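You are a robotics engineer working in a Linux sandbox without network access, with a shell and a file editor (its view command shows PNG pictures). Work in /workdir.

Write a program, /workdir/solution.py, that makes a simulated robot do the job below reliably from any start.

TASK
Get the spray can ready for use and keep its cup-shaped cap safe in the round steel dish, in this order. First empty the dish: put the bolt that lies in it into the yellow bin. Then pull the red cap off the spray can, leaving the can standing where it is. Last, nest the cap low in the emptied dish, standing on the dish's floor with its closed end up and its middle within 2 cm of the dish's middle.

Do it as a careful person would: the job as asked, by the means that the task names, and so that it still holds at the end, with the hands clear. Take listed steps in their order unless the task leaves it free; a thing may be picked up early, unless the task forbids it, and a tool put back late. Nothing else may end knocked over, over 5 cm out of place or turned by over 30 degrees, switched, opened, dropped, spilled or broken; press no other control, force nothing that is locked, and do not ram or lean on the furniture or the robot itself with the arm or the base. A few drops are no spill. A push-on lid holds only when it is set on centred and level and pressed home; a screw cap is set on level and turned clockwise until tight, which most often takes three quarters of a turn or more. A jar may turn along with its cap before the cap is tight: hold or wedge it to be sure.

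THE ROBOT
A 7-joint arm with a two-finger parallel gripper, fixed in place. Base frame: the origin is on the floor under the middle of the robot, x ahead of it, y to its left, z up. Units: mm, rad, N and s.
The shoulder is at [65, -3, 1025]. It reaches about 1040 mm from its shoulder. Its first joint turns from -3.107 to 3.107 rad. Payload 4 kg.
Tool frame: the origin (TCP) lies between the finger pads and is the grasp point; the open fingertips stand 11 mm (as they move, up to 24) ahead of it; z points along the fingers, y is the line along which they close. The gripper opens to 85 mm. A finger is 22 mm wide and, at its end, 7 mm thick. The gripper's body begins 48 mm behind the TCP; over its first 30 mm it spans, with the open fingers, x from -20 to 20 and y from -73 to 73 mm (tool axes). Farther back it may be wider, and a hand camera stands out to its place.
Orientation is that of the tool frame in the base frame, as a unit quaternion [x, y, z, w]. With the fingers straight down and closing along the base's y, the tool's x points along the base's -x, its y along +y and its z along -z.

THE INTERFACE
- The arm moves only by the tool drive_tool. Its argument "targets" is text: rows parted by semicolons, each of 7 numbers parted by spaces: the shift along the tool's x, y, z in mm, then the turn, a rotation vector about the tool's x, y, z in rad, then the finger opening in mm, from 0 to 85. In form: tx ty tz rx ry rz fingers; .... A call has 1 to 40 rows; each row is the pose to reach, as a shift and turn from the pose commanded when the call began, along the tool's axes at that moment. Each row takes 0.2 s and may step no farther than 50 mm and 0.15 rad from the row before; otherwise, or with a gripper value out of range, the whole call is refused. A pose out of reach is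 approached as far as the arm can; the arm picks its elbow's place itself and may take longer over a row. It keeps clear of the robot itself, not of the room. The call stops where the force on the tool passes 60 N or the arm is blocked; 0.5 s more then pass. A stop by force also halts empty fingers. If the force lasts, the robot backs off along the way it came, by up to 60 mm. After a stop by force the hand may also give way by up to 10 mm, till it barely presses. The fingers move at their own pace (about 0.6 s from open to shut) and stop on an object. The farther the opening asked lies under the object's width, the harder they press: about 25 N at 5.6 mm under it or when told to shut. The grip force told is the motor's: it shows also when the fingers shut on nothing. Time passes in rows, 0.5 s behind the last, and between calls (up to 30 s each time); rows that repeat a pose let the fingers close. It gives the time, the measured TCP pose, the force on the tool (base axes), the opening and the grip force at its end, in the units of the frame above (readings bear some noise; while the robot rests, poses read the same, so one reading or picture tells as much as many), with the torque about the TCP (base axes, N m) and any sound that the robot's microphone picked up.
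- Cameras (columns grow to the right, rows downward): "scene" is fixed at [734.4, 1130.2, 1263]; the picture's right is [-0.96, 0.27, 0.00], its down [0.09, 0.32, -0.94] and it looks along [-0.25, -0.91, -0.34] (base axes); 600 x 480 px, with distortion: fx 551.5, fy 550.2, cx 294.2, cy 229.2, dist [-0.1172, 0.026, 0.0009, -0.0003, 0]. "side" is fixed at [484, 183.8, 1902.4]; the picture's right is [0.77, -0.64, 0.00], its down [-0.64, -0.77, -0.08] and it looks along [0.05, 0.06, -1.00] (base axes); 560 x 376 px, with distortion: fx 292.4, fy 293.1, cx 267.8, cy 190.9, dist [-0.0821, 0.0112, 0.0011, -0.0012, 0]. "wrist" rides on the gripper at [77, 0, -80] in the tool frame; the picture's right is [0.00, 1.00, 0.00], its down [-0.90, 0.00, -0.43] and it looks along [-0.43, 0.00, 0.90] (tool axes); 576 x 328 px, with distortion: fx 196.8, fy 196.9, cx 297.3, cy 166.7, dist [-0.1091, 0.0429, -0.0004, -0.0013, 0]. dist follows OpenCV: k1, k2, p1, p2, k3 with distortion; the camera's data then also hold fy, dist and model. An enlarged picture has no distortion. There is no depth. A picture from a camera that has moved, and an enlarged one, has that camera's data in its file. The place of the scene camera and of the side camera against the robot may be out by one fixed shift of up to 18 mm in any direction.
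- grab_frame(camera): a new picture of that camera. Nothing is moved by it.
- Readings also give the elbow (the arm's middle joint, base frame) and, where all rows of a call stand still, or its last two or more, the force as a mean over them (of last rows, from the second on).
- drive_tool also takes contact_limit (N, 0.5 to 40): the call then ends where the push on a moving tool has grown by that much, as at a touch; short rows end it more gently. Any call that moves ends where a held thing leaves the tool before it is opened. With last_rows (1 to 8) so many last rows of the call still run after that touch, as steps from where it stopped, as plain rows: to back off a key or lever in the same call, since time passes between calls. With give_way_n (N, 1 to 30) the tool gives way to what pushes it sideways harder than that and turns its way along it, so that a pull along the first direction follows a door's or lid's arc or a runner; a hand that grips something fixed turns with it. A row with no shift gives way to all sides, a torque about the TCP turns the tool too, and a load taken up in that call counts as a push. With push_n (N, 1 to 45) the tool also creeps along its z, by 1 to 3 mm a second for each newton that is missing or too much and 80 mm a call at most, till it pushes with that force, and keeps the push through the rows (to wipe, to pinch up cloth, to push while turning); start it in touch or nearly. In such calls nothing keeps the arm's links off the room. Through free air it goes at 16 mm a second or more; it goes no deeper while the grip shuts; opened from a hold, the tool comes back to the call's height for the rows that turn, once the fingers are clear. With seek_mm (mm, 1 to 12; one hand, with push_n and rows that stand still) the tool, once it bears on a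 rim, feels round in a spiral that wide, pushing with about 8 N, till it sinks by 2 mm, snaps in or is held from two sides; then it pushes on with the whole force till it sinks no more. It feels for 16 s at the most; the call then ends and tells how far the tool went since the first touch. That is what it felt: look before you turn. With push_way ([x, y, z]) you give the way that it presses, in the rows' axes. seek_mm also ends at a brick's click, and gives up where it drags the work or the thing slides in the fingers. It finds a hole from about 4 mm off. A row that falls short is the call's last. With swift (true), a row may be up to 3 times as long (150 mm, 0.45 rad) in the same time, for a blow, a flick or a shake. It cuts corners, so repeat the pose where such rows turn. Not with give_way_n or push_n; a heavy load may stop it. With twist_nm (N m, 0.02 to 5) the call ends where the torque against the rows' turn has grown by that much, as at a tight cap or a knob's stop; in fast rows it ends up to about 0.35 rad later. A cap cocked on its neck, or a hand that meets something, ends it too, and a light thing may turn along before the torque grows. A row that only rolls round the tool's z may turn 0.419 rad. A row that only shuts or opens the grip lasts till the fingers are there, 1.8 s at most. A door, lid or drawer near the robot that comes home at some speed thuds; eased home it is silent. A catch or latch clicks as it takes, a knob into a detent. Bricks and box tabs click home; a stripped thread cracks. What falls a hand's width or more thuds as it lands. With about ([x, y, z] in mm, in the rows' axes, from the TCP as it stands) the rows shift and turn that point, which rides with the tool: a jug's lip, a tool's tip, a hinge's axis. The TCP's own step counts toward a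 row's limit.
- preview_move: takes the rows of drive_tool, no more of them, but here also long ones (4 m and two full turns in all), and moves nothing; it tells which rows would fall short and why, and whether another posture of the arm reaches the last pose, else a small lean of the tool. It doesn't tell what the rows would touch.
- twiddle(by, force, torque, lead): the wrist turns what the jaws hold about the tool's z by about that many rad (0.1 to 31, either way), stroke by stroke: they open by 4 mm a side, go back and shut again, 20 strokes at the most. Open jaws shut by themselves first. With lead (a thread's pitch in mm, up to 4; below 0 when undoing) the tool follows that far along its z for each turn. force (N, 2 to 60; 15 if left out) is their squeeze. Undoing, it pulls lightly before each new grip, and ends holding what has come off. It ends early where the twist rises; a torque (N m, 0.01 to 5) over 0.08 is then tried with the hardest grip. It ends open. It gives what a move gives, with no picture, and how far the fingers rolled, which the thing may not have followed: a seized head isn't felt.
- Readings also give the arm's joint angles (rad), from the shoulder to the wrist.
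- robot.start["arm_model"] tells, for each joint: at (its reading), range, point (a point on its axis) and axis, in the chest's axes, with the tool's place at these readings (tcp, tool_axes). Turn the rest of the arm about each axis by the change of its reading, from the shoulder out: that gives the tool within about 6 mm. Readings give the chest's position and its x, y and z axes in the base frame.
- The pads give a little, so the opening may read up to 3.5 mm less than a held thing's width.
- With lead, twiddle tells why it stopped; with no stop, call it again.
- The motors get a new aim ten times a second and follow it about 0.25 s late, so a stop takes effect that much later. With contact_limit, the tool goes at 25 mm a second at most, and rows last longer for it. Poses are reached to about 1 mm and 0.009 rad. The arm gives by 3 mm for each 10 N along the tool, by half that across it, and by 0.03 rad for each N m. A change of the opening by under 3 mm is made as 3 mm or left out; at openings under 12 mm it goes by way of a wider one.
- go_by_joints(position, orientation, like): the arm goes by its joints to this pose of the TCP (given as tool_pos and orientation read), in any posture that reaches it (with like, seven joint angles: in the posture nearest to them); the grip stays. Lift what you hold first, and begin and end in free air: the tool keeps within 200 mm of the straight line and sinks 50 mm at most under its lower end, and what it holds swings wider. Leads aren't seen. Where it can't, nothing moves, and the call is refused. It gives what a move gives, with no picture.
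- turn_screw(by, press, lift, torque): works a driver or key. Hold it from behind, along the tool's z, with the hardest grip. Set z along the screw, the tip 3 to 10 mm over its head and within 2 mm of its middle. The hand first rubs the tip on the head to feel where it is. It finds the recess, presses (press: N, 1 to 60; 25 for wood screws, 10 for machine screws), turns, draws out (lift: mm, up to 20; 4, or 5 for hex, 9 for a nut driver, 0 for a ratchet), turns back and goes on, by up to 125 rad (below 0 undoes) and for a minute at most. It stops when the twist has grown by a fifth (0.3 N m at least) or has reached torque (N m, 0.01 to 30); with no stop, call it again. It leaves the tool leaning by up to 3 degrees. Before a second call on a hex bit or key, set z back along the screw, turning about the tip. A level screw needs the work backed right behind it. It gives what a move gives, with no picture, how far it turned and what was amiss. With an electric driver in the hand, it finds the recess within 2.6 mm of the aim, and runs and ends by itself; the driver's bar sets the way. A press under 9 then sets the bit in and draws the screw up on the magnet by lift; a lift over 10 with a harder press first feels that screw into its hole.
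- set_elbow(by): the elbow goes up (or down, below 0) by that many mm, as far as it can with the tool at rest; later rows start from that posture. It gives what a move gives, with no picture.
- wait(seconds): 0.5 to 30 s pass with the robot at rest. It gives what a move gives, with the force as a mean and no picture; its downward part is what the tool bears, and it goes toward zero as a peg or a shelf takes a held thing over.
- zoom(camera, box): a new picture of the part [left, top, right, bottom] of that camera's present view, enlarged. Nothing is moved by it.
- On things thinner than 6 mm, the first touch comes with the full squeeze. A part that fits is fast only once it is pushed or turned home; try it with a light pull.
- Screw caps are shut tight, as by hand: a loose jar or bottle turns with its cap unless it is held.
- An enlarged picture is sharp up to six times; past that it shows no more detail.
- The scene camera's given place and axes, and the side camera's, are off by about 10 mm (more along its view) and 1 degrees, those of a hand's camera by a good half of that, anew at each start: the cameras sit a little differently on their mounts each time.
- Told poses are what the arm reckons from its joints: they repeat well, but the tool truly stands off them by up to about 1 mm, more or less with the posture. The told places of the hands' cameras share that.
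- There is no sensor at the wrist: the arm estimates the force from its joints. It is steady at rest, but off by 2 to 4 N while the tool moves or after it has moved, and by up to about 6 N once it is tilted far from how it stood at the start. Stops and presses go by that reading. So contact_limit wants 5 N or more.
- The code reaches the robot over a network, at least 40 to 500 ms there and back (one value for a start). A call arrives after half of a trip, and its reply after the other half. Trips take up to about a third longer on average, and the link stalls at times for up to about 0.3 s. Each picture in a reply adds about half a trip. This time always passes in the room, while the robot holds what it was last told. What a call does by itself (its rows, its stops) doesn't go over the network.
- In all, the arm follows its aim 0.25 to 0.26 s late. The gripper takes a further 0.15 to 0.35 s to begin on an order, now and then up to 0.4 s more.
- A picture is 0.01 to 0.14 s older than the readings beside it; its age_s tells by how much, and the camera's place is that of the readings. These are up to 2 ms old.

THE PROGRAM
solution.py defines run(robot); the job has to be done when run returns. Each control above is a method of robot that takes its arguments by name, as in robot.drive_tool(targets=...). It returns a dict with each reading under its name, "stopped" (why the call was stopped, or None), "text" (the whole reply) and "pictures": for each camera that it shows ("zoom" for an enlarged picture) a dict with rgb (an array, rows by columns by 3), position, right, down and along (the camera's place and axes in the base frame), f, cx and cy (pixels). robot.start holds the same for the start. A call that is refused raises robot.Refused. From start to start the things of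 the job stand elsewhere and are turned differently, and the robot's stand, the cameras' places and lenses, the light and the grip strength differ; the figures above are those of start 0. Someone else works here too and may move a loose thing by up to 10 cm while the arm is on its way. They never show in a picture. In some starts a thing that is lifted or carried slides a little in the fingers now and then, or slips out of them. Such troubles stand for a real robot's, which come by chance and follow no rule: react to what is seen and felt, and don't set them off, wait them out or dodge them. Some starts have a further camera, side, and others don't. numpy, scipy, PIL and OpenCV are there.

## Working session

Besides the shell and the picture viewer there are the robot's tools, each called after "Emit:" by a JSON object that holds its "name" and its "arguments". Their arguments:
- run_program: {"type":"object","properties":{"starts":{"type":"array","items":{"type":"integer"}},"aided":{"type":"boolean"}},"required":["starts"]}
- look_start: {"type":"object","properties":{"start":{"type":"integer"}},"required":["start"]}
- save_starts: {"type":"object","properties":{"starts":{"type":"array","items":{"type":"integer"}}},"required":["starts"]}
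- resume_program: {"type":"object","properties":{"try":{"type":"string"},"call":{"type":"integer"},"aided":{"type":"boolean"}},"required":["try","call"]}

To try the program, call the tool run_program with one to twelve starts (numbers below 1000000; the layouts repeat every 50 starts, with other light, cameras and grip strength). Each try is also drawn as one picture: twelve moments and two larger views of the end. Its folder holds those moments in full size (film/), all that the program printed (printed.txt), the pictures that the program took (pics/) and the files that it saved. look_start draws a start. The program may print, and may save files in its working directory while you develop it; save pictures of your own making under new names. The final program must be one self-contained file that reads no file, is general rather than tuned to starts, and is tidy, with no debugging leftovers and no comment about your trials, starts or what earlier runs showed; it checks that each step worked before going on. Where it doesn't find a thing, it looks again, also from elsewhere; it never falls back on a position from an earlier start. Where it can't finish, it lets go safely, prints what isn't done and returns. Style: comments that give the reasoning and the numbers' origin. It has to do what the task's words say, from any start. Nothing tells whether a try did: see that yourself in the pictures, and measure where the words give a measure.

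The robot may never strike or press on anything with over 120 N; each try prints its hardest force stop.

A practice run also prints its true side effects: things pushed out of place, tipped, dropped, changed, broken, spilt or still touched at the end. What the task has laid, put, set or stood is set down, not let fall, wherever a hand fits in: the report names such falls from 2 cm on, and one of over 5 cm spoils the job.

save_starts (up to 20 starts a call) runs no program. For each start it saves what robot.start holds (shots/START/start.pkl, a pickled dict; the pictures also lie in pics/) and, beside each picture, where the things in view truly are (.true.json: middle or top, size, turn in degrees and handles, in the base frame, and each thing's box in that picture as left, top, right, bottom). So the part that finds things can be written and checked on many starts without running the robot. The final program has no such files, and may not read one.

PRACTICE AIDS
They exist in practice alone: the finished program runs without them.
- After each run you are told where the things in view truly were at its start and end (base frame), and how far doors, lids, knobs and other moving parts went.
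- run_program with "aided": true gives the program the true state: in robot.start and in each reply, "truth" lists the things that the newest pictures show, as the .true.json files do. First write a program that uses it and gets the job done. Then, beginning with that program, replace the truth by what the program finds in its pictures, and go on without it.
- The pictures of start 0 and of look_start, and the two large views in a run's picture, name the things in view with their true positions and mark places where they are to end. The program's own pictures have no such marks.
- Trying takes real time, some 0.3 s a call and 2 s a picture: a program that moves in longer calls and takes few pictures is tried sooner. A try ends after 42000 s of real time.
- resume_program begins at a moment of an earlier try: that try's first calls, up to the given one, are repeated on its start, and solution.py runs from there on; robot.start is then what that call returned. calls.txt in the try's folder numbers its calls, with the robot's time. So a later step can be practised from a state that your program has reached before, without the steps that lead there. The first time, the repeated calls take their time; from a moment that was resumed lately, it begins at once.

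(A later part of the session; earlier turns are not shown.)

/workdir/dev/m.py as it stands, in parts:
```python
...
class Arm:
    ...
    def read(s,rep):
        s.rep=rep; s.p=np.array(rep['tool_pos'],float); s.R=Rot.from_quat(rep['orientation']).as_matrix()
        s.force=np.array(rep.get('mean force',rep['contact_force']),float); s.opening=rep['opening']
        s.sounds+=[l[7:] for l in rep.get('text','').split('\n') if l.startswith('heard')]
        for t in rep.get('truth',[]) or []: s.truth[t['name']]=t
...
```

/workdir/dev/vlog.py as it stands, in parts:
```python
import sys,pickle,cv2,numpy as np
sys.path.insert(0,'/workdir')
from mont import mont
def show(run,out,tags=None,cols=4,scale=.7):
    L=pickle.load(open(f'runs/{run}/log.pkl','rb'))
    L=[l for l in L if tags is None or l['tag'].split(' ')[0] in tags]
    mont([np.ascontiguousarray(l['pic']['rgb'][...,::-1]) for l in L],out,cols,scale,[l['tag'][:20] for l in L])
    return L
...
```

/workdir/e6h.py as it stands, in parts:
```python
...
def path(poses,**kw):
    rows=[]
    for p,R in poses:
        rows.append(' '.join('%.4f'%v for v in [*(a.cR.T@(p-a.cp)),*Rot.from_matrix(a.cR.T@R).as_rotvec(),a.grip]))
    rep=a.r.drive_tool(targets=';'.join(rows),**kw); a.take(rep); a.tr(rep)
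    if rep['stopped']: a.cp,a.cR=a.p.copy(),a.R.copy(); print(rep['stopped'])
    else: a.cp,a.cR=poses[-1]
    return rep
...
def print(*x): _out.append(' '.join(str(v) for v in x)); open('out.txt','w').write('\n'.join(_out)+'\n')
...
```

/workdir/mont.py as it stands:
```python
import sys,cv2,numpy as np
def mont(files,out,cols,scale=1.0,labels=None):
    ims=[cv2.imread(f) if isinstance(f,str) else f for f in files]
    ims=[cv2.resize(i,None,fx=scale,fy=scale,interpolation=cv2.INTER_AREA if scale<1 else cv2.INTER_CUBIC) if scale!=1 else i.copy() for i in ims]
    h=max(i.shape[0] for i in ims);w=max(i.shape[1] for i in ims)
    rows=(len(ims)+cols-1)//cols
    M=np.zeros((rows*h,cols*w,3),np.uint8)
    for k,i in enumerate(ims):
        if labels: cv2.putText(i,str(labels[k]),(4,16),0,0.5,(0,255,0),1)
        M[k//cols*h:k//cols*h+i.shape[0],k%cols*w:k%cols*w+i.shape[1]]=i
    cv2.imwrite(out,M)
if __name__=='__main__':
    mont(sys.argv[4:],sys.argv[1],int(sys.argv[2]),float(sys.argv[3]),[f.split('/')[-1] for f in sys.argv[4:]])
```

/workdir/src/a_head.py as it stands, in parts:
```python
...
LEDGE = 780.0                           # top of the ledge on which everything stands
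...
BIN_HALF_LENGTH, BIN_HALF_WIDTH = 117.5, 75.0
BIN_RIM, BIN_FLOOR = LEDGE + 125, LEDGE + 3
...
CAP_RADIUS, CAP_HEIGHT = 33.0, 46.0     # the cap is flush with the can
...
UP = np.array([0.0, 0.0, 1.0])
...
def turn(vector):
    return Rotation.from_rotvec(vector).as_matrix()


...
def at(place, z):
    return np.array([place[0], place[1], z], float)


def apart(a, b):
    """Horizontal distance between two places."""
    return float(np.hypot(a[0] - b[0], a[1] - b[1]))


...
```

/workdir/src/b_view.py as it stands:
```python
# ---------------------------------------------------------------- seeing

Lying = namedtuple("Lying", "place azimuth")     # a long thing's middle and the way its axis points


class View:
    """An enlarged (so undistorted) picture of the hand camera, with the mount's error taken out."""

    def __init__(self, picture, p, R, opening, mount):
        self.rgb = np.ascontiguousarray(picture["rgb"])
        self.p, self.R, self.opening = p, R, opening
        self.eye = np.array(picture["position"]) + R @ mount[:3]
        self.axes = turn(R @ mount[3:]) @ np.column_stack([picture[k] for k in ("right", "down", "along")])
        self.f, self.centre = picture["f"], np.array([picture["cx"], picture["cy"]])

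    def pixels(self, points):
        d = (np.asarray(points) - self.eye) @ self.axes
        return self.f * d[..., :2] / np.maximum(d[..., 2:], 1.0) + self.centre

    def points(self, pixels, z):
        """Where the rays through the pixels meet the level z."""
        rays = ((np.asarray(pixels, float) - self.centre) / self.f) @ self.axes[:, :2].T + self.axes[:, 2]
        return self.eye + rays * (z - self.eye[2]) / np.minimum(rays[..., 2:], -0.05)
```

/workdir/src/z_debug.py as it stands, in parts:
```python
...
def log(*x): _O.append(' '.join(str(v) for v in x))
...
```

```bash
cd /workdir && cat > dev/data.py <<'E'
import sys,pickle,cv2,numpy as np,glob,os
sys.path.insert(0,'/workdir')
from mont import mont
np.set_printoptions(precision=2,suppress=True,linewidth=200)
def load_src(see='see'):
    g={}
    src=''.join(open(f'/workdir/src/{f}.py').read() for f in ('a_head','b_view','c_'+see,'d_job') if os.path.exists(f'/workdir/src/{f}.py'))
    exec(compile(src,'src','exec'),g); return g
def runs(*pre): return [d for p in pre for d in sorted(glob.glob(f'/workdir/runs/{p}*'),key=lambda s:(s.split('_start')[0],int(s.split('_start')[1])))]
def entries(d,tag=None):
    L=pickle.load(open(d+'/log.pkl','rb')); out=[]
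    for l in L:
        if tag is not None and not any(l['tag'].startswith(t) for t in ([tag] if isinstance(tag,str) else tag)): continue
        l['file']=d+'/pics/%03d_zoom.png'%l['n']; l['run']=d.split('/')[-1].replace('_start','_'); out.append(l)
    return out
def view(g,l,mount=None):
    pic=dict(l['pic']); pic['rgb']=cv2.imread(l['file'])[...,::-1]
    return g['View'](pic,l['p'],l['R'],l['opening'],l['mount'] if mount is None else mount)
def bgr(v): return np.ascontiguousarray(v.rgb[...,::-1])
def draw(im,px,col=(0,255,0),r=1):
    for u in np.reshape(px,(-1,2)):
        if np.all(np.abs(u)<5000): cv2.circle(im,(int(round(u[0])),int(round(u[1]))),r,col,-1) if r else im.__setitem__((int(np.clip(round(u[1]),0,im.shape[0]-1)),int(np.clip(round(u[0]),0,im.shape[1]-1))),col)
    return im
E
python - <<'E'
import sys; sys.path.insert(0,'/workdir/dev')
from data import *
print([(l['n'],l['tag']) for l in entries(runs('037')[0])])
E_=[l for d in runs('037','038')[:10] for l in entries(d,'check_mount')[1:3]]
mont([l['file'] for l in E_],'/workdir/v/a.png',5,.55,[l['run'] for l in E_])
l=E_[0]; print(l['pic'],l['box'])
E
```

```text
[(3, 'survey'), (5, 'check_mount'), (6, 'check_mount'), (8, 'check_mount'), (9, 'check_mount'), (12, 'search_bolt/empty_dish'), (13, 'search_bolt/empty_dish'), (14, 'search_bolt/empty_dish'), (18, 'pick_bolt/empty_dish'), (19, 'pick_bolt/empty_dish'), (21, 'pick_bolt/empty_dish'), (22, 'pick_bolt/empty_dish'), (24, 'pick_bolt/empty_dish'), (33, 'lay_bolt_in_bin/empty_dish'), (35, 'lay_bolt_in_bin/empty_dish'), (41, 'lay_bolt_in_bin/empty_dish'), (45, 'search_bolt/empty_dish'), (46, 'search_bolt/empty_dish'), (47, 'search_bolt/empty_dish'), (51, 'approach_cap/uncap'), (53, 'approach_cap/uncap'), (55, 'approach_cap/uncap'), (57, 'pry/uncap'), (71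, 'lift_cap/uncap'), (78, 'nest_cap'), (79, 'nest_cap'), (81, 'nest_cap'), (82, 'nest_cap'), (88, 'nest_cap'), (92, 'nest_cap'), (95, 'nest_cap')][ WARN:0@0.022] global loadsave.cpp:275 findDecoder imread_('/workdir/runs/037_start0/pics/008_zoom.png'): can't open/read file: check file path/integrity
[ WARN:0@0.028] global loadsave.cpp:275 findDecoder imread_('/workdir/runs/037_start1/pics/008_zoom.png'): can't open/read file: check file path/integrity
[ WARN:0@0.034] global loadsave.cpp:275 findDecoder imread_('/workdir/runs/038_start2/pics/008_zoom.png'): can't open/read file: check file path/integrity
[ WARN:0@0.040] global loadsave.cpp:275 findDecoder imread_('/workdir/runs/038_start3/pics/008_zoom.png'): can't open/read file: check file path/integrity
[ WARN:0@0.045] global loadsave.cpp:275 findDecoder imread_('/workdir/runs/038_start4/pics/008_zoom.png'): can't open/read file: check file path/integrity
[ WARN:0@0.051] global loadsave.cpp:275 findDecoder imread_('/workdir/runs/038_start5/pics/008_zoom.png'): can't open/read file: check file path/integrity
[ WARN:0@0.056] global loadsave.cpp:275 findDecoder imread_('/workdir/runs/038_start6/pics/008_zoom.png'): can't open/read file: check file path/integrity
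[ WARN:0@0.061] global loadsave.cpp:275 findDecoder imread_('/workdir/runs/038_start7/pics/008_zoom.png'): can't open/read file: check file path/integrity
[ WARN:0@0.066] global loadsave.cpp:275 findDecoder imread_('/workdir/runs/038_start8/pics/008_zoom.png'): can't open/read file: check file path/integrity
[ WARN:0@0.071] global loadsave.cpp:275 findDecoder imread_('/workdir/runs/038_start9/pics/008_zoom.png'): can't open/read file: check file path/integrity
Traceback (most recent call last):
  File "<stdin>", line 5, in <module>
  File "/workdir/mont.py", line 4, in mont
    ims=[cv2.resize(i,None,fx=scale,fy=scale,interpolation=cv2.INTER_AREA if scale<1 else cv2.INTER_CUBIC) if scale!=1 else i.copy() for i in ims]
         ~~~~~~~~~~^^^^^^^^^^^^^^^^^^^^^^^^^^^^^^^^^^^^^^^^^^^^^^^^^^^^^^^^^^^^^^^^^^^^^^^^^^^^^^^^^^^^^^^
cv2.error: OpenCV(4.12.0) /io/opencv/modules/imgproc/src/resize.cpp:4208: error: (-215:Assertion failed) !ssize.empty() in function 'resize'
```

View /workdir/v/a.png

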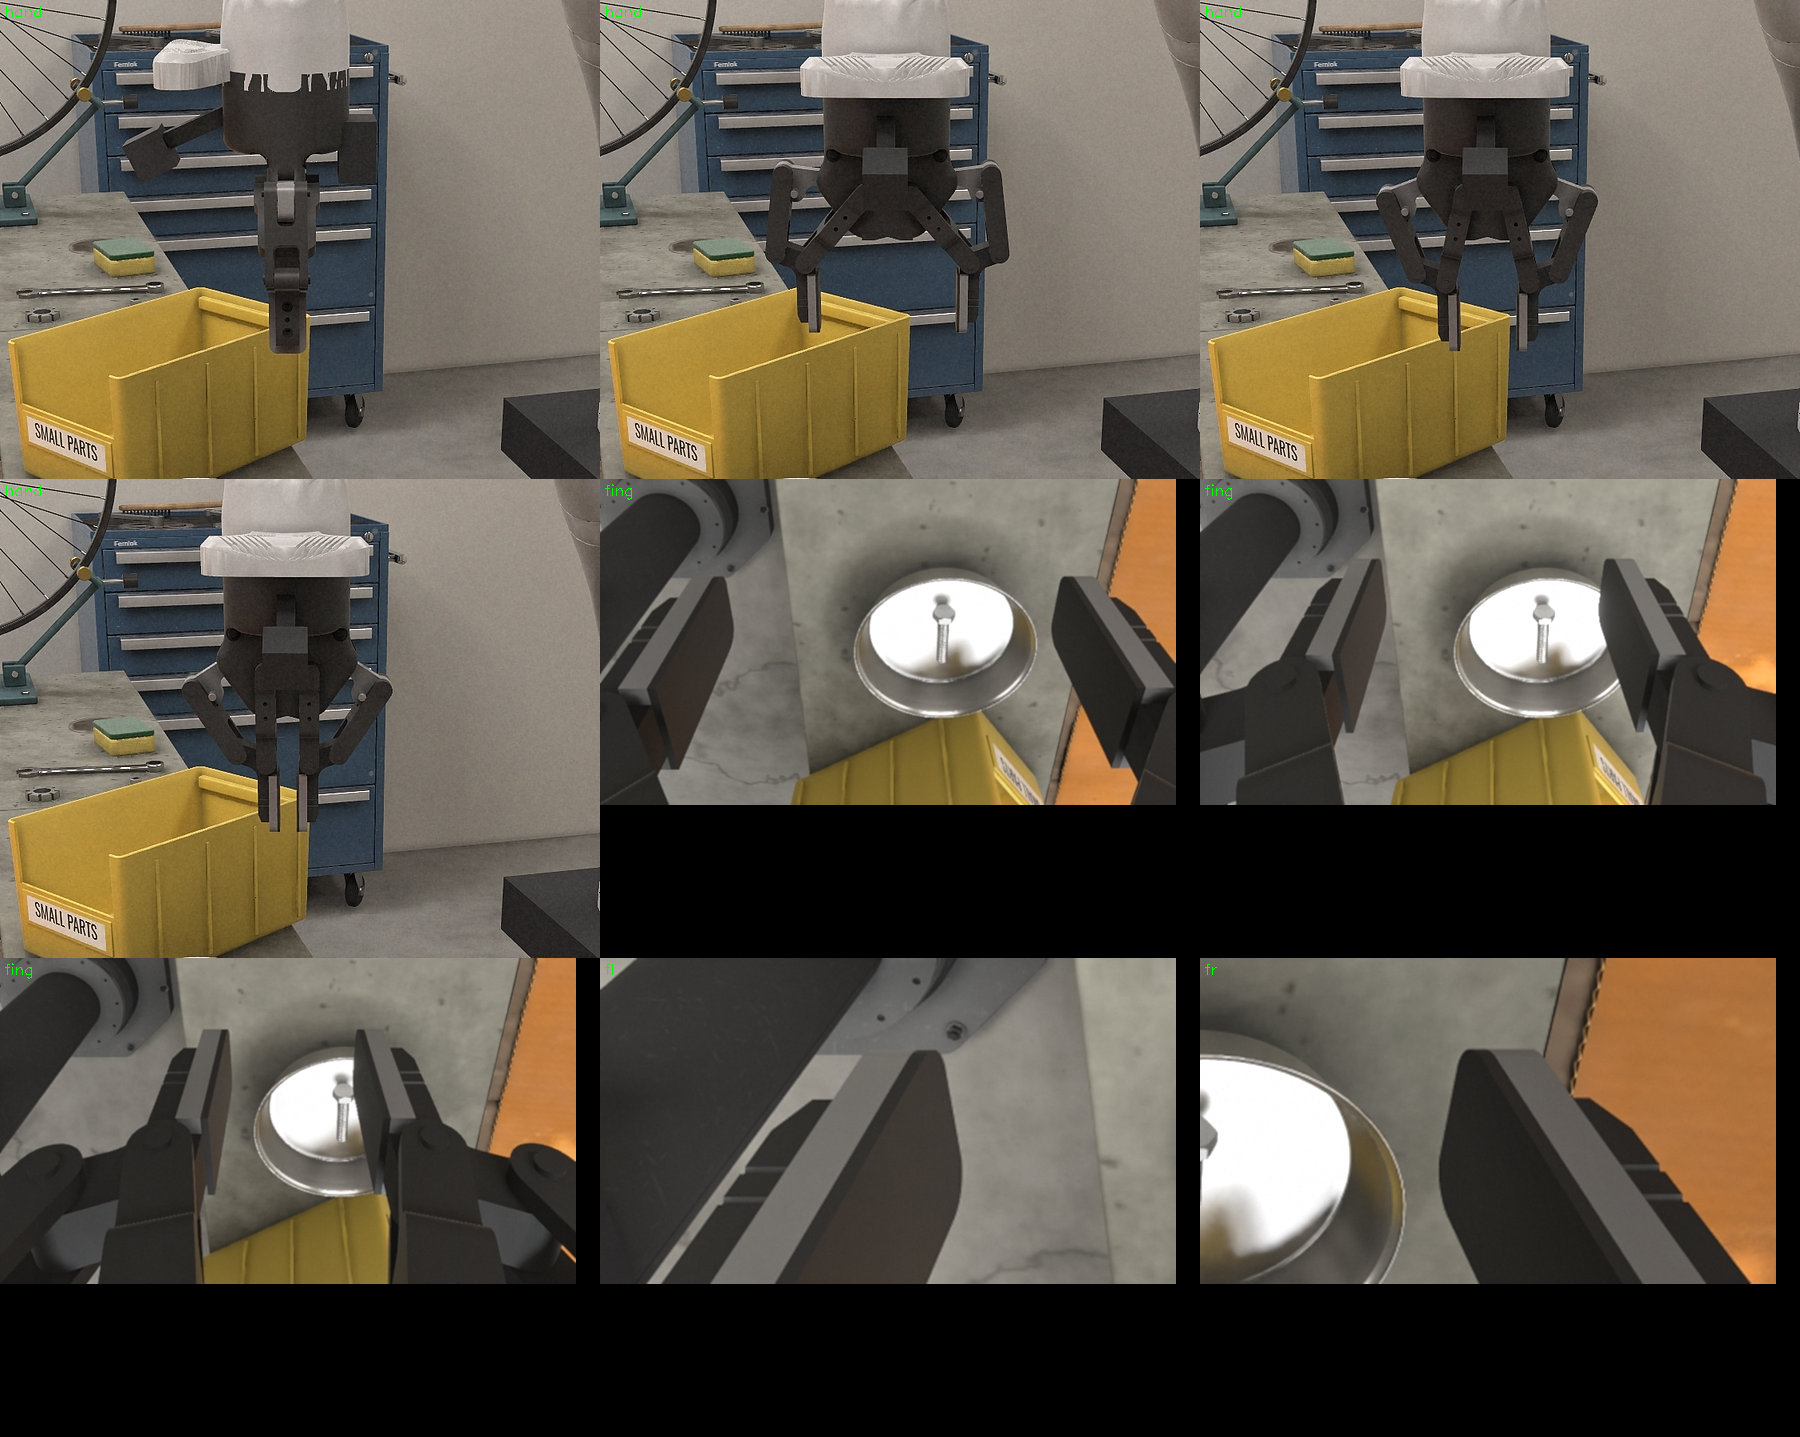

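```bash
cd /workdir && python - <<'E'
s=open('dev/data.py').read()
s=s.replace("    for l in L:\n        if tag","    F=sorted(glob.glob(d+'/pics/*_zoom.png'),key=lambda f:int(f.split('/')[-1].split('_')[0]))\n    for l,f in zip(L,F):\n        if tag").replace("l['file']=d+'/pics/%03d_zoom.png'%l['n']","l['file']=f")
open('dev/data.py','w').write(s)
E
rm v/a.png; python - <<'E'
import sys; sys.path.insert(0,'/workdir/dev')
from data import *
for d in runs('037','038'): print(len(pickle.load(open(d+'/log.pkl','rb'))),len(glob.glob(d+'/pics/*_zoom.png')),end='; ')
E_=[l for d in runs('037','038')[:10] for l in entries(d,'check_mount')[1:3]]
mont([l['file'] for l in E_],'/workdir/v/a.png',5,.5,[l['run'] for l in E_])
l=E_[0]; print(l['pic'],l['box'])
E
```

```text
31 31; 31 31; 33 33; 31 31; 35 35; 31 31; 31 31; 31 31; 44 44; 31 31; 31 31; 39 39; 31 31; 32 32; {'position': array([ 491.6,  250.1, 1257.7]), 'right': array([ 0., -1.,  0.]), 'down': array([-0.99, -0.  ,  0.15]), 'along': array([-0.15, -0.  , -0.99]), 'f': 606.6, 'cx': 139.8, 'cy': -59.9, 'age_s': 0.082} [293, 186, 392, 285]
```

View /workdir/v/a.png

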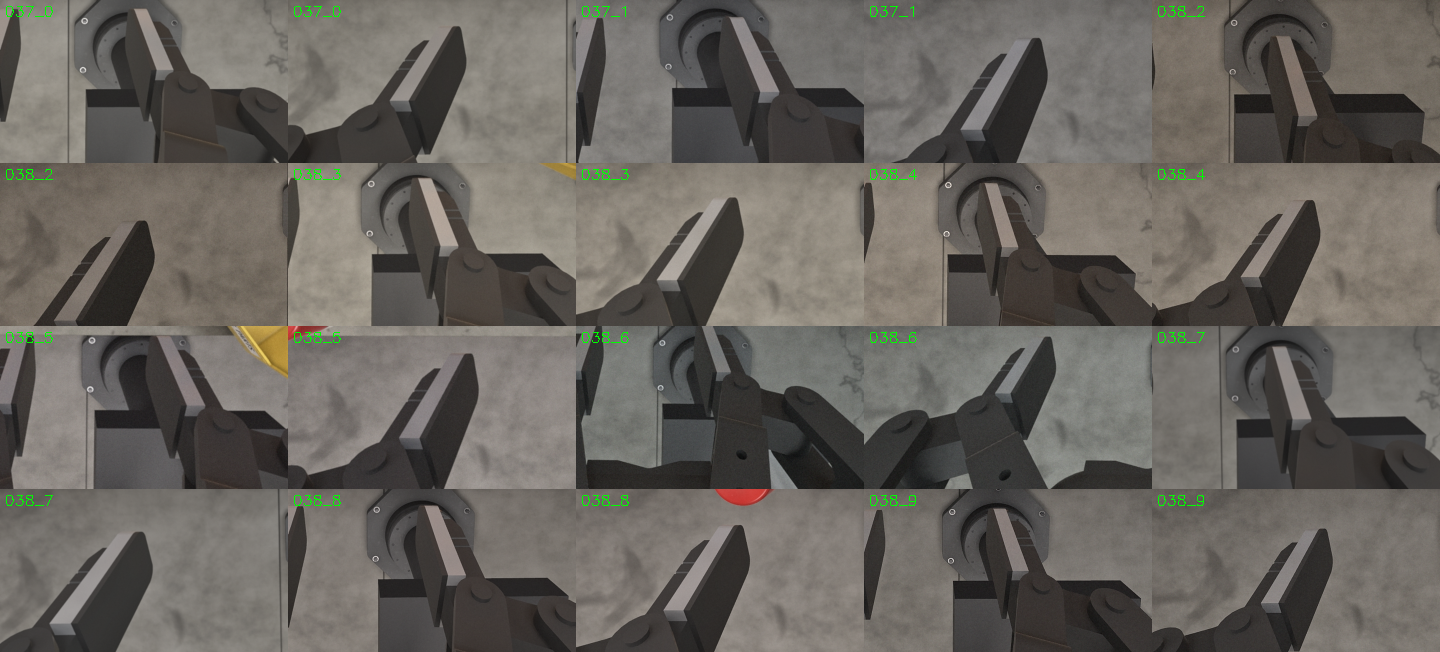

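```bash
cd /workdir && cat > dev/refcal.py <<'E'
import sys; sys.path.insert(0,'/workdir/dev')
from data import *
from scipy.optimize import least_squares
g=load_src('truth'); turn=g['turn']
sift=cv2.SIFT_create(nfeatures=1500,contrastThreshold=0.012)
def refcal(d):
    E=[l for l in entries(d) if l['tag']!='check_mount']; V=[view(g,l,np.zeros(6)) for l in E]; K=[]
    for v,l in zip(V,E):
        k,de=sift.detectAndCompute(cv2.cvtColor(v.rgb,cv2.COLOR_RGB2GRAY),None)
        px=np.array([x.pt for x in k]).reshape(-1,2)-.25; P=v.points(px,780); T=l['truth']; D=np.array(T['parts dish']['top'])
        ok=(np.abs(P[:,0]-D[0])<125)&(np.linalg.norm(P[:,:2]-D[:2],axis=1)>95)&(np.linalg.norm(P-v.eye,axis=1)<600)
        K.append((px[ok],de[ok] if len(px) else None,P[ok]))
    M=[]
    for i in range(len(V)):
        for j in range(i):
            if len(K[i][0])<5 or len(K[j][0])<5 or np.linalg.norm(V[i].eye-V[j].eye)<20: continue
            m=cv2.BFMatcher().knnMatch(K[i][1],K[j][1],k=2); m=[(a.queryIdx,a.trainIdx) for a,b in m if a.distance<.75*b.distance]
            if len(m)<6: continue
            m=np.array(m); dd=K[i][2][m[:,0]]-K[j][2][m[:,1]]; ok=np.linalg.norm(dd,axis=1)<45
            if ok.sum()<6: continue
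            H,inl=cv2.estimateAffinePartial2D(K[i][2][m[ok,0],:2],K[j][2][m[ok,1],:2],ransacReprojThreshold=2.5)
            if inl is None or inl.sum()<6: continue
            m=m[ok][inl[:,0]>0][:25]; M.append((i,j,K[i][0][m[:,0]],K[j][0][m[:,1]]))
    def res(x):
        W=[]
        for v in V:
            w=object.__new__(g['View']); w.__dict__=dict(v.__dict__); w.eye=v.eye+v.R@x[:3]; w.axes=turn(v.R@x[3:6])@v.axes; W.append(w)
        return np.concatenate([(W[i].points(a,780)-W[j].points(b,780))[:,:2].ravel() for i,j,a,b in M])
    s=least_squares(res,np.zeros(6),loss='soft_l1',f_scale=.7,x_scale=[1,1,1,.003,.003,.003])
    return s.x,len(M),np.median(np.abs(s.fun))
if __name__=='__main__':
    f='/workdir/dev/refcal.pkl'; R=pickle.load(open(f,'rb')) if os.path.exists(f) else {}
    for d in runs(*sys.argv[1:]):
        x,n,r=refcal(d); R[int(d.split('start')[1])]=x; print(d[-11:],x[:3],np.degrees(x[3:]),n,'%.2f'%r)
    pickle.dump(R,open(f,'wb'))
E
time python dev/refcal.py 037 038
```

```text
/037_start0 [-1.24 -0.4  -5.09] [-0.18  0.58 -0.11] 94 0.56
/037_start1 [-1.91 -4.63  6.1 ] [ 0.37 -0.53  0.42] 123 0.38
/038_start2 [2.09 2.47 5.68] [-0.36  0.27 -0.39] 32 0.57
/038_start3 [-0.31  0.64  0.29] [-0.35  0.19 -0.33] 102 0.44
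/038_start4 [ 4.27  3.14 -4.69] [ 0.1   0.09 -0.1 ] 136 0.42
/038_start5 [-1.67 -6.31  3.22] [ 0.72 -0.53 -0.05] 67 0.48
/038_start6 [  3.65   0.55 -20.97] [ 0.53 -0.14 -0.31] 46 0.53
/038_start7 [-3.64  6.18  5.3 ] [-0.23  0.6   0.69] 107 0.37
/038_start8 [-0.15 -0.9   1.21] [-0.04 -0.58  0.07] 392 0.40
/038_start9 [ 5.71  1.62 -6.78] [0.14 0.05 0.83] 102 0.44
038_start10 [ 1.34 -0.08 -3.75] [-0.19 -0.98 -0.21] 96 0.39
038_start11 [1.67 0.02 3.07] [ 0.24 -0.83  0.26] 197 0.35
038_start12 [-5.04  1.53 -5.05] [ 0.59  0.85 -0.13] 58 0.39
038_start13 [ 1.31 -3.22 -7.02] [-0.43  0.06 -0.22] 93 0.47
real	0m23.698s
user	0m33.294s
sys	0m2.471s
```

```bash
cd /workdir && python - <<'E'
import sys; sys.path.insert(0,'/workdir/dev')
from data import *
R=runs('037','038')
E_=[entries(d,'survey')[0] for d in R[:12]]
mont([l['file'] for l in E_],'/workdir/v/a.png',4,.7,[l['run'] for l in E_])
E
```

```text
(no output)
```

View /workdir/v/a.png

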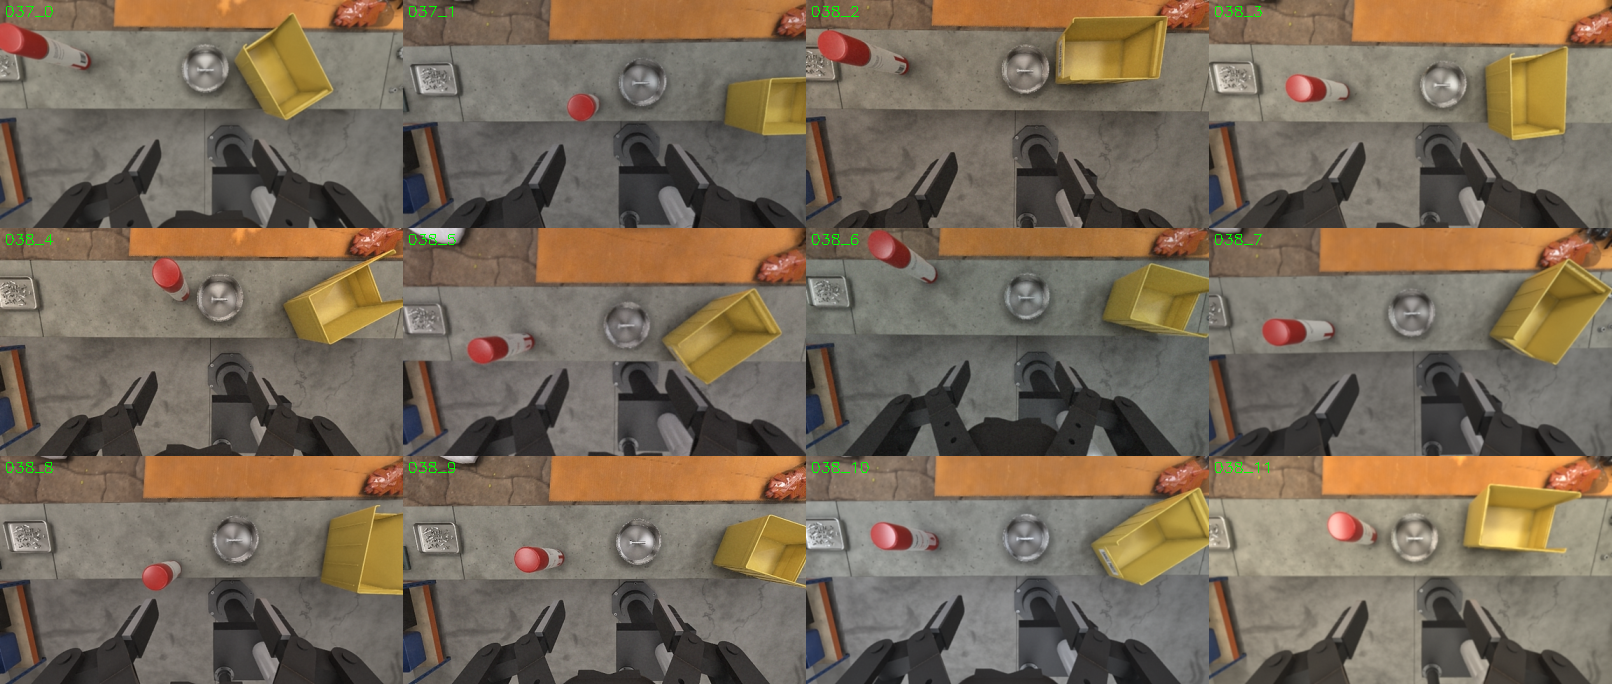

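```bash
cd /workdir && cat > src/c_see.py <<'E'

def circle(radius, z=0.0, count=48):
    angles = np.linspace(0, 2 * np.pi, count, endpoint=False)
    return np.column_stack([radius * np.cos(angles), radius * np.sin(angles), np.full(count, z)])


# Coloured things are found by their outline: the hull of the thing's shape is laid on it.

def colours(view):
    """Hue (0 for red, 0.45 for the orange mat, 0.8 for the bin) and strength of the warm colours."""
    r, g, b = cv2.GaussianBlur(view.rgb.astype(np.float32), (0, 0), 1.0).transpose(2, 0, 1) / view.cast[:, None, None]
    return (g - b) / np.maximum(r - b, 1), (r - np.minimum(g, b)) / (r + 15)


def red(view):
    hue, strength = colours(view)
    return (np.abs(hue) < 0.2) & (strength > 0.3)


def yellow(view):
    hue, strength = colours(view)
    return (hue > 0.66) & (hue < 1.1) & (strength > 0.38)


def blobs(mask, least):
    """Each patch of the mask, largest first, with the points of its outline that no cover has cut."""
    mask = cv2.morphologyEx(mask.astype(np.uint8), cv2.MORPH_OPEN, np.ones((3, 3), np.uint8))
    contours = cv2.findContours(mask, cv2.RETR_EXTERNAL, cv2.CHAIN_APPROX_NONE)[0]
    for contour in sorted(contours, key=cv2.contourArea, reverse=True)[:6]:
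        points = contour[:, 0].astype(float)
        if cv2.contourArea(contour) >= least:
            inside = np.all((points > 2) & (points < np.array(mask.shape[::-1]) - 3), axis=1)
            outline = points[inside & (hull_distance(points, points) > -2)]
            if len(outline) > 20:
                yield cv2.convexHull(contour), outline[::len(outline) // 120 + 1]


def hull_distance(pixels, corners):
    """Distance of the pixels from the convex hull of the corners, below zero inside."""
    hull = corners[cv2.convexHull(corners.astype(np.float32), returnPoints=False)[:, 0]]
    edges = np.roll(hull, -1, axis=0) - hull
    normals = edges[:, ::-1] * [1, -1] / np.maximum(np.linalg.norm(edges, axis=1, keepdims=True), 1e-9)
    return np.max(pixels @ normals.T - np.sum(hull * normals, axis=1), axis=1)


def fit_outline(view, hull, outline, shape, guesses, scale):
    """Best parameters of shape(parameters), the mean misfit in mm, and how well the two overlap."""
    def misfit(x):
        return hull_distance(outline, view.pixels(shape(x)))

    best = min((optimize.least_squares(misfit, guess, loss="cauchy", f_scale=1.5, x_scale=scale, max_nfev=30)
                for guess in guesses), key=lambda fit: fit.cost)
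    corners = shape(best.x)
    seen, model = np.zeros((2, *view.rgb.shape[:2]), np.uint8)
    cv2.fillConvexPoly(seen, hull, 1)
    cv2.fillConvexPoly(model, cv2.convexHull(np.clip(view.pixels(corners), -9999, 9999).astype(np.int32)), 1)
    mm = (corners.mean(axis=0) - view.eye) @ view.axes[:, 2] / view.f
    return best.x, np.mean(np.abs(best.fun)) * mm, np.sum(seen & model) / np.sum(seen | model)


BIN_SHAPE = np.array([(a * BIN_HALF_LENGTH, b * BIN_HALF_WIDTH, z)
                      for a in (1, -1) for b in (1, -1) for z in (0, BIN_RIM - LEDGE)])
CAP_SHAPE = np.vstack([circle(CAP_RADIUS - inset, CAP_HEIGHT / 2 - depth)
                       for inset, depth in ((5, 0), (1.5, 1.5), (0, 5), (0, CAP_HEIGHT))])


def find_bin(view, before=None):
    for hull, outline in blobs(yellow(view), 1500):
        middle = view.points(hull[:, 0].mean(axis=0), LEDGE + 70)
        guesses = [(*middle[:2], azimuth) for azimuth in np.arange(8) * np.pi / 8]
        if before is not None:
            guesses.append((*before.place[:2], before.azimuth))
        x, misfit, overlap = fit_outline(
            view, hull, outline, lambda x: BIN_SHAPE @ turn(UP * x[2]).T + at(x, LEDGE), guesses, [1, 1, 0.01])
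        DBG.append((x, misfit, overlap, outline))
        if misfit < 4 and overlap > 0.8:
            return Lying(at(x, LEDGE), x[2])
    return None


def find_cap(view, top, near=None, span=0.0):
    for hull, outline in blobs(red(view), 200):
        middle = view.points(hull[:, 0].mean(axis=0), top - 15)
        if near is not None and apart(middle, near) > span + 30:
            continue
        x, misfit, overlap = fit_outline(
            view, hull, outline, lambda x: CAP_SHAPE + at(x, top - CAP_HEIGHT / 2), [middle[:2]], [1, 1])
        DBG.append((x, misfit, overlap, outline))
        if misfit < 2.5 and overlap > 0.8 and (near is None or apart(x, near) < span):
            return at(x, top)
    return None

DBG=[]
E
python - <<'E'
s=open('/workdir/src/b_view.py').read()
s=s.replace('''        self.p, self.R, self.opening = p, R, opening
''','''        self.p, self.R, self.opening = p, R, opening
        self.cast = np.ones(3, np.float32)
''')
open('/workdir/src/b_view.py','w').write(s)
E
cat > dev/t_cap.py <<'E'
import sys; sys.path.insert(0,'/workdir/dev')
from data import *
g=load_src(); REF=pickle.load(open('/workdir/dev/refcal.pkl','rb'))
for d in runs(*sys.argv[1:]):
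    m=REF[int(d.split('start')[1])]; o=[]
    for l in entries(d,('survey','approach_cap','pry','lift_cap')):
        v=view(g,l,m); g['DBG'].clear(); T=np.array(l['truth']['lid']['centre'])
        c=g['find_cap'](v,956.)
        ah=np.cross([0,0,1],l['R'][:,1])
        o.append('%s %s'%(l['tag'][:1],'None '+str([(round(x[1],1),round(x[2],2)) for x in g['DBG']]) if c is None else '%.1f,%.1f (%.1f %.2f)'%((c-T)@ah,(c-T)@l['R'][:,1],*g['DBG'][-1][1:3])))
    print(d[-2:],' | '.join(o[:6]))
E
python dev/t_cap.py 037 038
```

```text
t0 s 1.1,-1.2 (1.3 0.96) | a 0.3,2.6 (1.0 0.95) | a -0.7,0.9 (1.1 0.94) | a 0.6,1.9 (1.2 0.93) | p 0.4,2.1 (0.6 0.97) | l -0.0,2.2 (0.4 0.98)
t1 s -0.8,-1.5 (1.6 0.91) | a -0.7,-1.9 (1.2 0.93) | a 1.0,-0.6 (1.2 0.93) | a 0.5,-1.7 (1.1 0.94) | p 0.7,-1.3 (0.8 0.96) | l 0.2,-0.9 (0.5 0.97)
t2 s 0.9,0.8 (1.5 0.95) | a -0.5,2.3 (1.1 0.94) | a -1.6,2.6 (1.0 0.94) | a -1.1,1.1 (1.1 0.94) | p -3.2,2.1 (0.9 0.96) | l -3.0,1.4 (0.4 0.98)
t3 s 0.7,0.4 (1.7 0.92) | a 1.7,1.3 (1.2 0.93) | a 1.8,1.0 (1.2 0.93) | a 0.8,1.3 (1.0 0.95) | p 1.2,1.2 (0.7 0.96) | l 0.1,1.7 (0.7 0.96)
t4 s -0.2,0.5 (1.7 0.93) | a 1.3,0.6 (1.4 0.93) | a 0.7,0.7 (1.4 0.93) | a 0.5,0.9 (1.1 0.94) | p 0.7,0.6 (1.0 0.95) | a 1.2,1.1 (1.4 0.92)
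t5 s -1.4,-1.4 (1.3 0.95) | a 0.1,-0.8 (0.9 0.95) | a 0.1,-2.3 (0.9 0.95) | a 0.5,-1.9 (0.9 0.95) | p 0.3,-1.3 (0.6 0.97) | l -0.3,-0.8 (0.2 0.99)
t6 s 2.2,-0.0 (1.7 0.93) | a 1.4,0.9 (1.0 0.95) | a 2.4,1.8 (0.9 0.95) | a 2.4,1.8 (1.0 0.94) | p 1.9,1.9 (0.8 0.96) | l None [(np.float64(1.9), np.float64(0.75))]
t7 s -0.1,2.9 (1.5 0.94) | a -0.2,1.3 (1.3 0.93) | a -0.2,1.2 (1.3 0.93) | a -0.4,2.0 (1.3 0.93) | p -2.9,1.5 (1.9 0.92) | l -2.0,1.1 (1.3 0.94)
t8 s -1.0,-2.2 (1.1 0.94)
t9 s 1.3,1.3 (1.3 0.94) | a 0.3,2.3 (1.0 0.95) | a -0.1,2.5 (1.1 0.95) | a 0.9,0.8 (1.1 0.94) | p 1.3,1.4 (0.9 0.95) | l 1.1,0.5 (0.7 0.96)
10 s -1.3,-1.8 (2.2 0.91) | a 1.0,-2.5 (1.2 0.93) | a 0.7,-2.7 (1.2 0.93) | a 1.2,-0.8 (1.1 0.94) | p 1.4,-1.9 (0.8 0.96) | l 0.6,-2.4 (0.5 0.97)
11 s -0.4,-1.4 (2.5 0.88) | a -0.9,-1.2 (1.6 0.92) | a 2.2,-0.8 (1.3 0.93) | a 1.3,0.2 (1.1 0.94) | p 1.1,-0.4 (0.8 0.96) | l 0.5,0.6 (0.6 0.96)
12 s 0.5,0.0 (1.6 0.93) | a 0.8,-0.3 (1.1 0.94) | a 1.2,0.1 (1.0 0.94) | a 0.3,1.2 (1.0 0.95) | p -0.7,0.4 (0.9 0.96) | l 0.7,0.4 (0.4 0.98)
13 s None [(np.float64(2.7), np.float64(0.88))] | a 0.8,-0.6 (1.6 0.91) | a 1.1,-0.7 (1.6 0.91) | a -0.6,-2.0 (1.3 0.93) | p -0.3,-0.8 (1.0 0.95) | l -0.7,-0.6 (0.5 0.97)
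```

```bash
cd /workdir && python - <<'E'
import sys; sys.path.insert(0,'/workdir/dev')
from data import *
g=load_src(); REF=pickle.load(open('/workdir/dev/refcal.pkl','rb'))
ims=[];lab=[]
for s,tag,k in ((2,'pry',0),(7,'pry',0),(7,'approach',0),(6,'lift_cap',0),(13,'approach',0),(11,'approach',0)):
    d=runs('038_start%d'%s)[0]; l=entries(d,tag)[k]; v=view(g,l,REF[s]); g['DBG'].clear(); g['find_cap'](v,956.)
    x,_,_,o=g['DBG'][-1]; im=bgr(v); draw(im,o,(0,255,0),1)
    cv2.polylines(im,[cv2.convexHull(v.pixels(g['CAP_SHAPE']+[*x,933]).astype(np.int32))],True,(255,255,0),1); ims.append(im); lab.append(l['run']+tag+str(l['truth']['lid']['tilt']))
mont(ims,'v/a.png',3,.9,lab)
E
```

```text
(no output)
```

View /workdir/v/a.png

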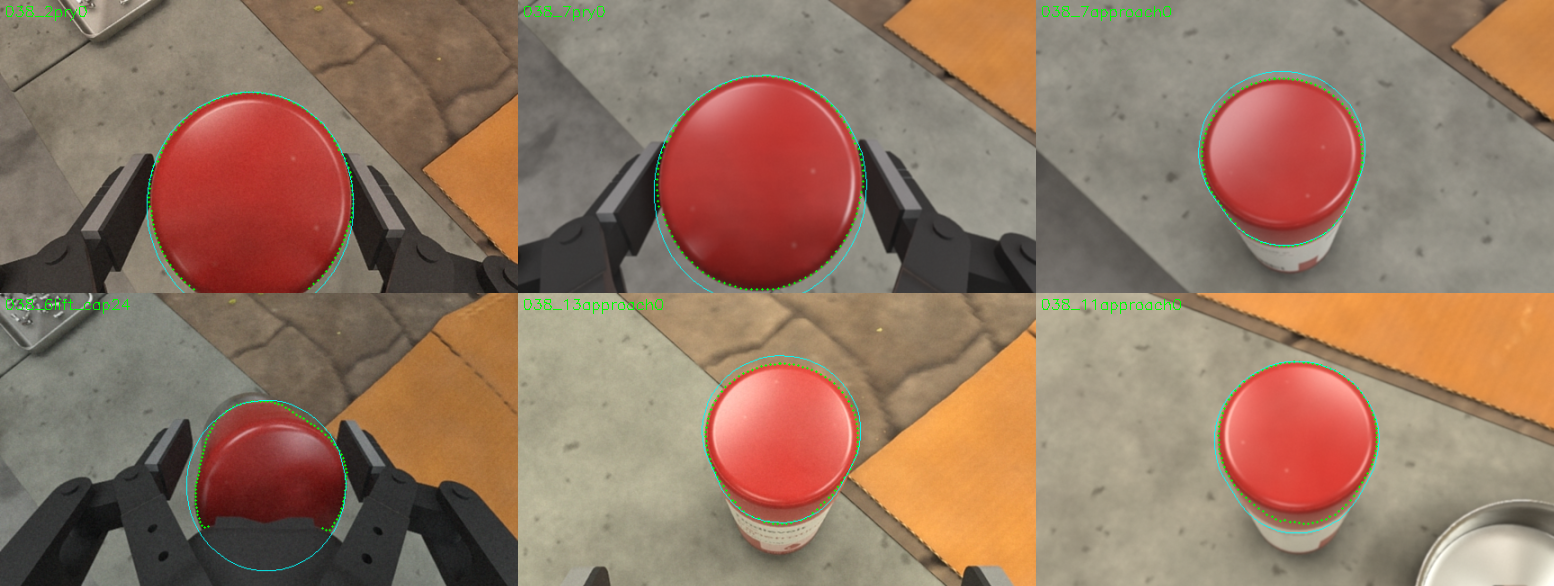

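```bash
cd /workdir && cat > dev/t_shape.py <<'E'
import sys; sys.path.insert(0,'/workdir/dev')
from data import *
from scipy.optimize import least_squares
g=load_src(); REF=pickle.load(open('/workdir/dev/refcal.pkl','rb')); circle=g['circle']; hd=g['hull_distance']
S=[]
for d in runs('037','038'):
    m=REF[int(d.split('start')[1])]
    for l in entries(d,('approach_cap','pry'))[0:4:3]+entries(d,'search_bolt')[:1]:
        v=view(g,l,m); g['DBG'].clear(); c=g['find_cap'](v,956.)
        if c is not None: S.append((v,g['DBG'][-1][3][::2],c))
def shape(q): return np.vstack([circle(q[0],0),circle(q[1],-3),circle(q[2],-7),circle(q[3],-q[4])])
def res(x): return np.concatenate([hd(o,v.pixels(shape(x[:5])+[*x[5+2*i:7+2*i],956]))*((c-v.eye)@v.axes[:,2])/v.f for i,(v,o,c) in enumerate(S)])
s=least_squares(res,np.r_[27,30.5,32,33,46,np.concatenate([c[:2] for _,_,c in S])],loss='soft_l1',f_scale=.4,max_nfev=12)
print(len(S),s.x[:5],np.mean(np.abs(s.fun)))
S=[]
for d in runs('037','038'):
    m=REF[int(d.split('start')[1])]; o=[]
    for l in entries(d,('survey','search_bolt','pick_bolt','lay_bolt')):
        if l['box'][2]-l['box'][0]<570: continue
        v=view(g,l,m); g['DBG'].clear(); b=g['find_bin'](v); T=l['truth']['parts bin']; ya=np.radians(T['yaw']+90)
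        e=lambda x:'%.0f,%.0f,%.0f°'%((x[:2]-T['centre'][:2])@[np.cos(ya),np.sin(ya)],(x[:2]-T['centre'][:2])@[-np.sin(ya),np.cos(ya)],np.degrees(g['wrap'](2*(x[2]-ya))/2))
        o.append(l['tag'][:2]+(' -' if b is None else ' ')+(e(g['DBG'][-1][0])+'(%.1f %.2f)'%g['DBG'][-1][1:3] if g['DBG'] else ''))
    print(d[-2:],' '.join(o[:7]))
E
time python dev/t_shape.py
```

```text
36 [27.65 31.43 31.84 31.1  47.66] 0.2665516597535247
t0 su 0,-1,1°(3.4 0.95) se -2,-0,1°(4.4 0.83) pi --105,10,-47°(19.2 0.35) pi --86,50,88°(32.6 0.38) la -37,1,0°(0.8 0.99) la -55,2,-0°(1.2 0.99) se 1,1,0°(0.7 0.95)
t1 su -7,-2,1°(1.7 0.97) se -6,-1,1°(1.6 0.99) pi -242,43,90°(19.2 0.08) pi - la 28,2,1°(1.9 0.97) la 54,2,1°(1.9 0.98) se -1,1,-0°(1.6 0.98)
t2 su 1,-1,2°(2.9 0.94) se 1,-1,1°(1.4 0.96) pi 7,1,1°(1.9 0.91) pi --27,40,88°(27.9 0.33) se 2,-1,1°(1.4 0.96) pi 7,-0,-0°(1.8 0.88) pi --23,38,86°(18.3 0.27)
t3 su -1,-1,0°(3.0 0.95) se 3,-1,0°(3.0 0.91) pi --20,47,88°(18.4 0.72) pi --21,49,-88°(20.9 0.62) la -32,1,-1°(1.8 0.98) la 36,0,0°(1.8 0.83) se -1,0,-0°(1.7 0.96)
t4 su -7,-0,-0°(2.9 0.81) se -6,-0,-0°(2.8 0.90) pi - pi - la -35,0,0°(1.5 0.99) la -57,2,-0°(1.7 0.98) se 0,1,0°(0.9 0.96)
t5 su --3,3,-0°(4.1 0.92) se -3,3,0°(3.5 0.93) pi -61,92,52°(20.9 0.37) pi -60,-6,-1°(21.1 0.56) la -33,1,-0°(1.7 0.98) la 36,1,-0°(2.1 0.84) se -2,-0,0°(1.7 0.94)
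t6 su -7,-5,4°(3.0 0.89) se -6,-3,2°(1.8 0.95) pi - pi - la 46,-3,-0°(1.3 0.99) la 61,-2,1°(1.4 0.99) se -2,-1,-0°(1.5 0.98)
t7 su --3,1,-0°(4.5 0.92) se --8,-6,-1°(7.5 0.85) pi --15,-48,-86°(5.8 0.89) pi - la 30,1,-0°(1.8 0.98) la -39,1,-0°(2.4 0.83) se -6,1,1°(2.6 0.96)
t8 su -1,5,0°(2.0 0.97) se 1,5,0°(1.8 0.98) pi --36,47,89°(4.2 0.92) pi - se -0,5,-0°(1.6 0.98) pi --32,46,90°(5.0 0.90) pi -
t9 su -7,-3,3°(1.8 0.97) se -6,-1,2°(1.5 0.98) pi --7,-2,3°(18.7 0.62) pi - la 37,1,-0°(2.0 0.98) la 54,-1,0°(1.4 0.99) se -2,1,-0°(1.7 0.97)
10 su 7,-0,-3°(3.9 0.96) se 7,1,-3°(3.3 0.96) pi -20,-36,-47°(23.7 0.62) pi - la -34,1,-0°(1.9 0.98) la -55,1,-0°(1.8 0.98) se -2,1,0°(1.5 0.97)
11 su -3,0,2°(2.3 0.96) se -4,-1,1°(1.4 0.94) pi --4,-1,1°(25.9 0.59) pi -36,-42,89°(18.5 0.38) se -4,-1,1°(1.3 0.95) pi -130,-9,-6°(15.9 0.19) pi -36,-45,90°(18.3 0.24)
12 su -2,-2,-0°(3.7 0.94) se --29,2,-4°(8.8 0.83) pi --3,49,-90°(18.6 0.59) pi - la -45,-1,1°(1.7 0.98) la -65,-1,1°(2.0 0.98) se -2,-0,-0°(1.4 0.96)
13 su 6,-1,0°(1.0 0.97) se 5,1,1°(0.9 0.98) pi -6,-6,-0°(20.6 0.51) pi - se 5,1,1°(0.8 0.98) pi -5,-3,-2°(19.8 0.53) pi -
real	0m10.025s
user	0m11.006s
sys	0m0.140s
```

```bash
cd /workdir && python - <<'E'
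import sys; sys.path.insert(0,'/workdir/dev')
from data import *
g=load_src(); REF=pickle.load(open('/workdir/dev/refcal.pkl','rb'))
ims=[];lab=[]
for s,tag,k in ((7,'search_bolt',0),(7,'search_bolt',3),(12,'search_bolt',0),(3,'lay_bolt',0),(3,'pick_bolt',0),(5,'search_bolt',3)):
    d=runs('038_start%d'%s)[0]; l=entries(d,tag)[k]; v=view(g,l,REF[s]); T=l['truth']['parts bin']
    im=bgr(v); m=g['yellow'](v); im[cv2.morphologyEx(m.astype(np.uint8),cv2.MORPH_GRADIENT,np.ones((2,2),np.uint8))>0]=(0,0,255)
    P=g['BIN_SHAPE']@g['turn'](g['UP']*np.radians(T['yaw']+90)).T+[*T['centre'][:2],780]
    draw(im,v.pixels(P),(255,0,0),2); draw(im,v.pixels(T['handles'][0]),(0,255,0),2); ims.append(im); lab.append(l['run']+tag)
mont(ims,'v/a.png',3,1,lab)
E
```

```text
(no output)
```

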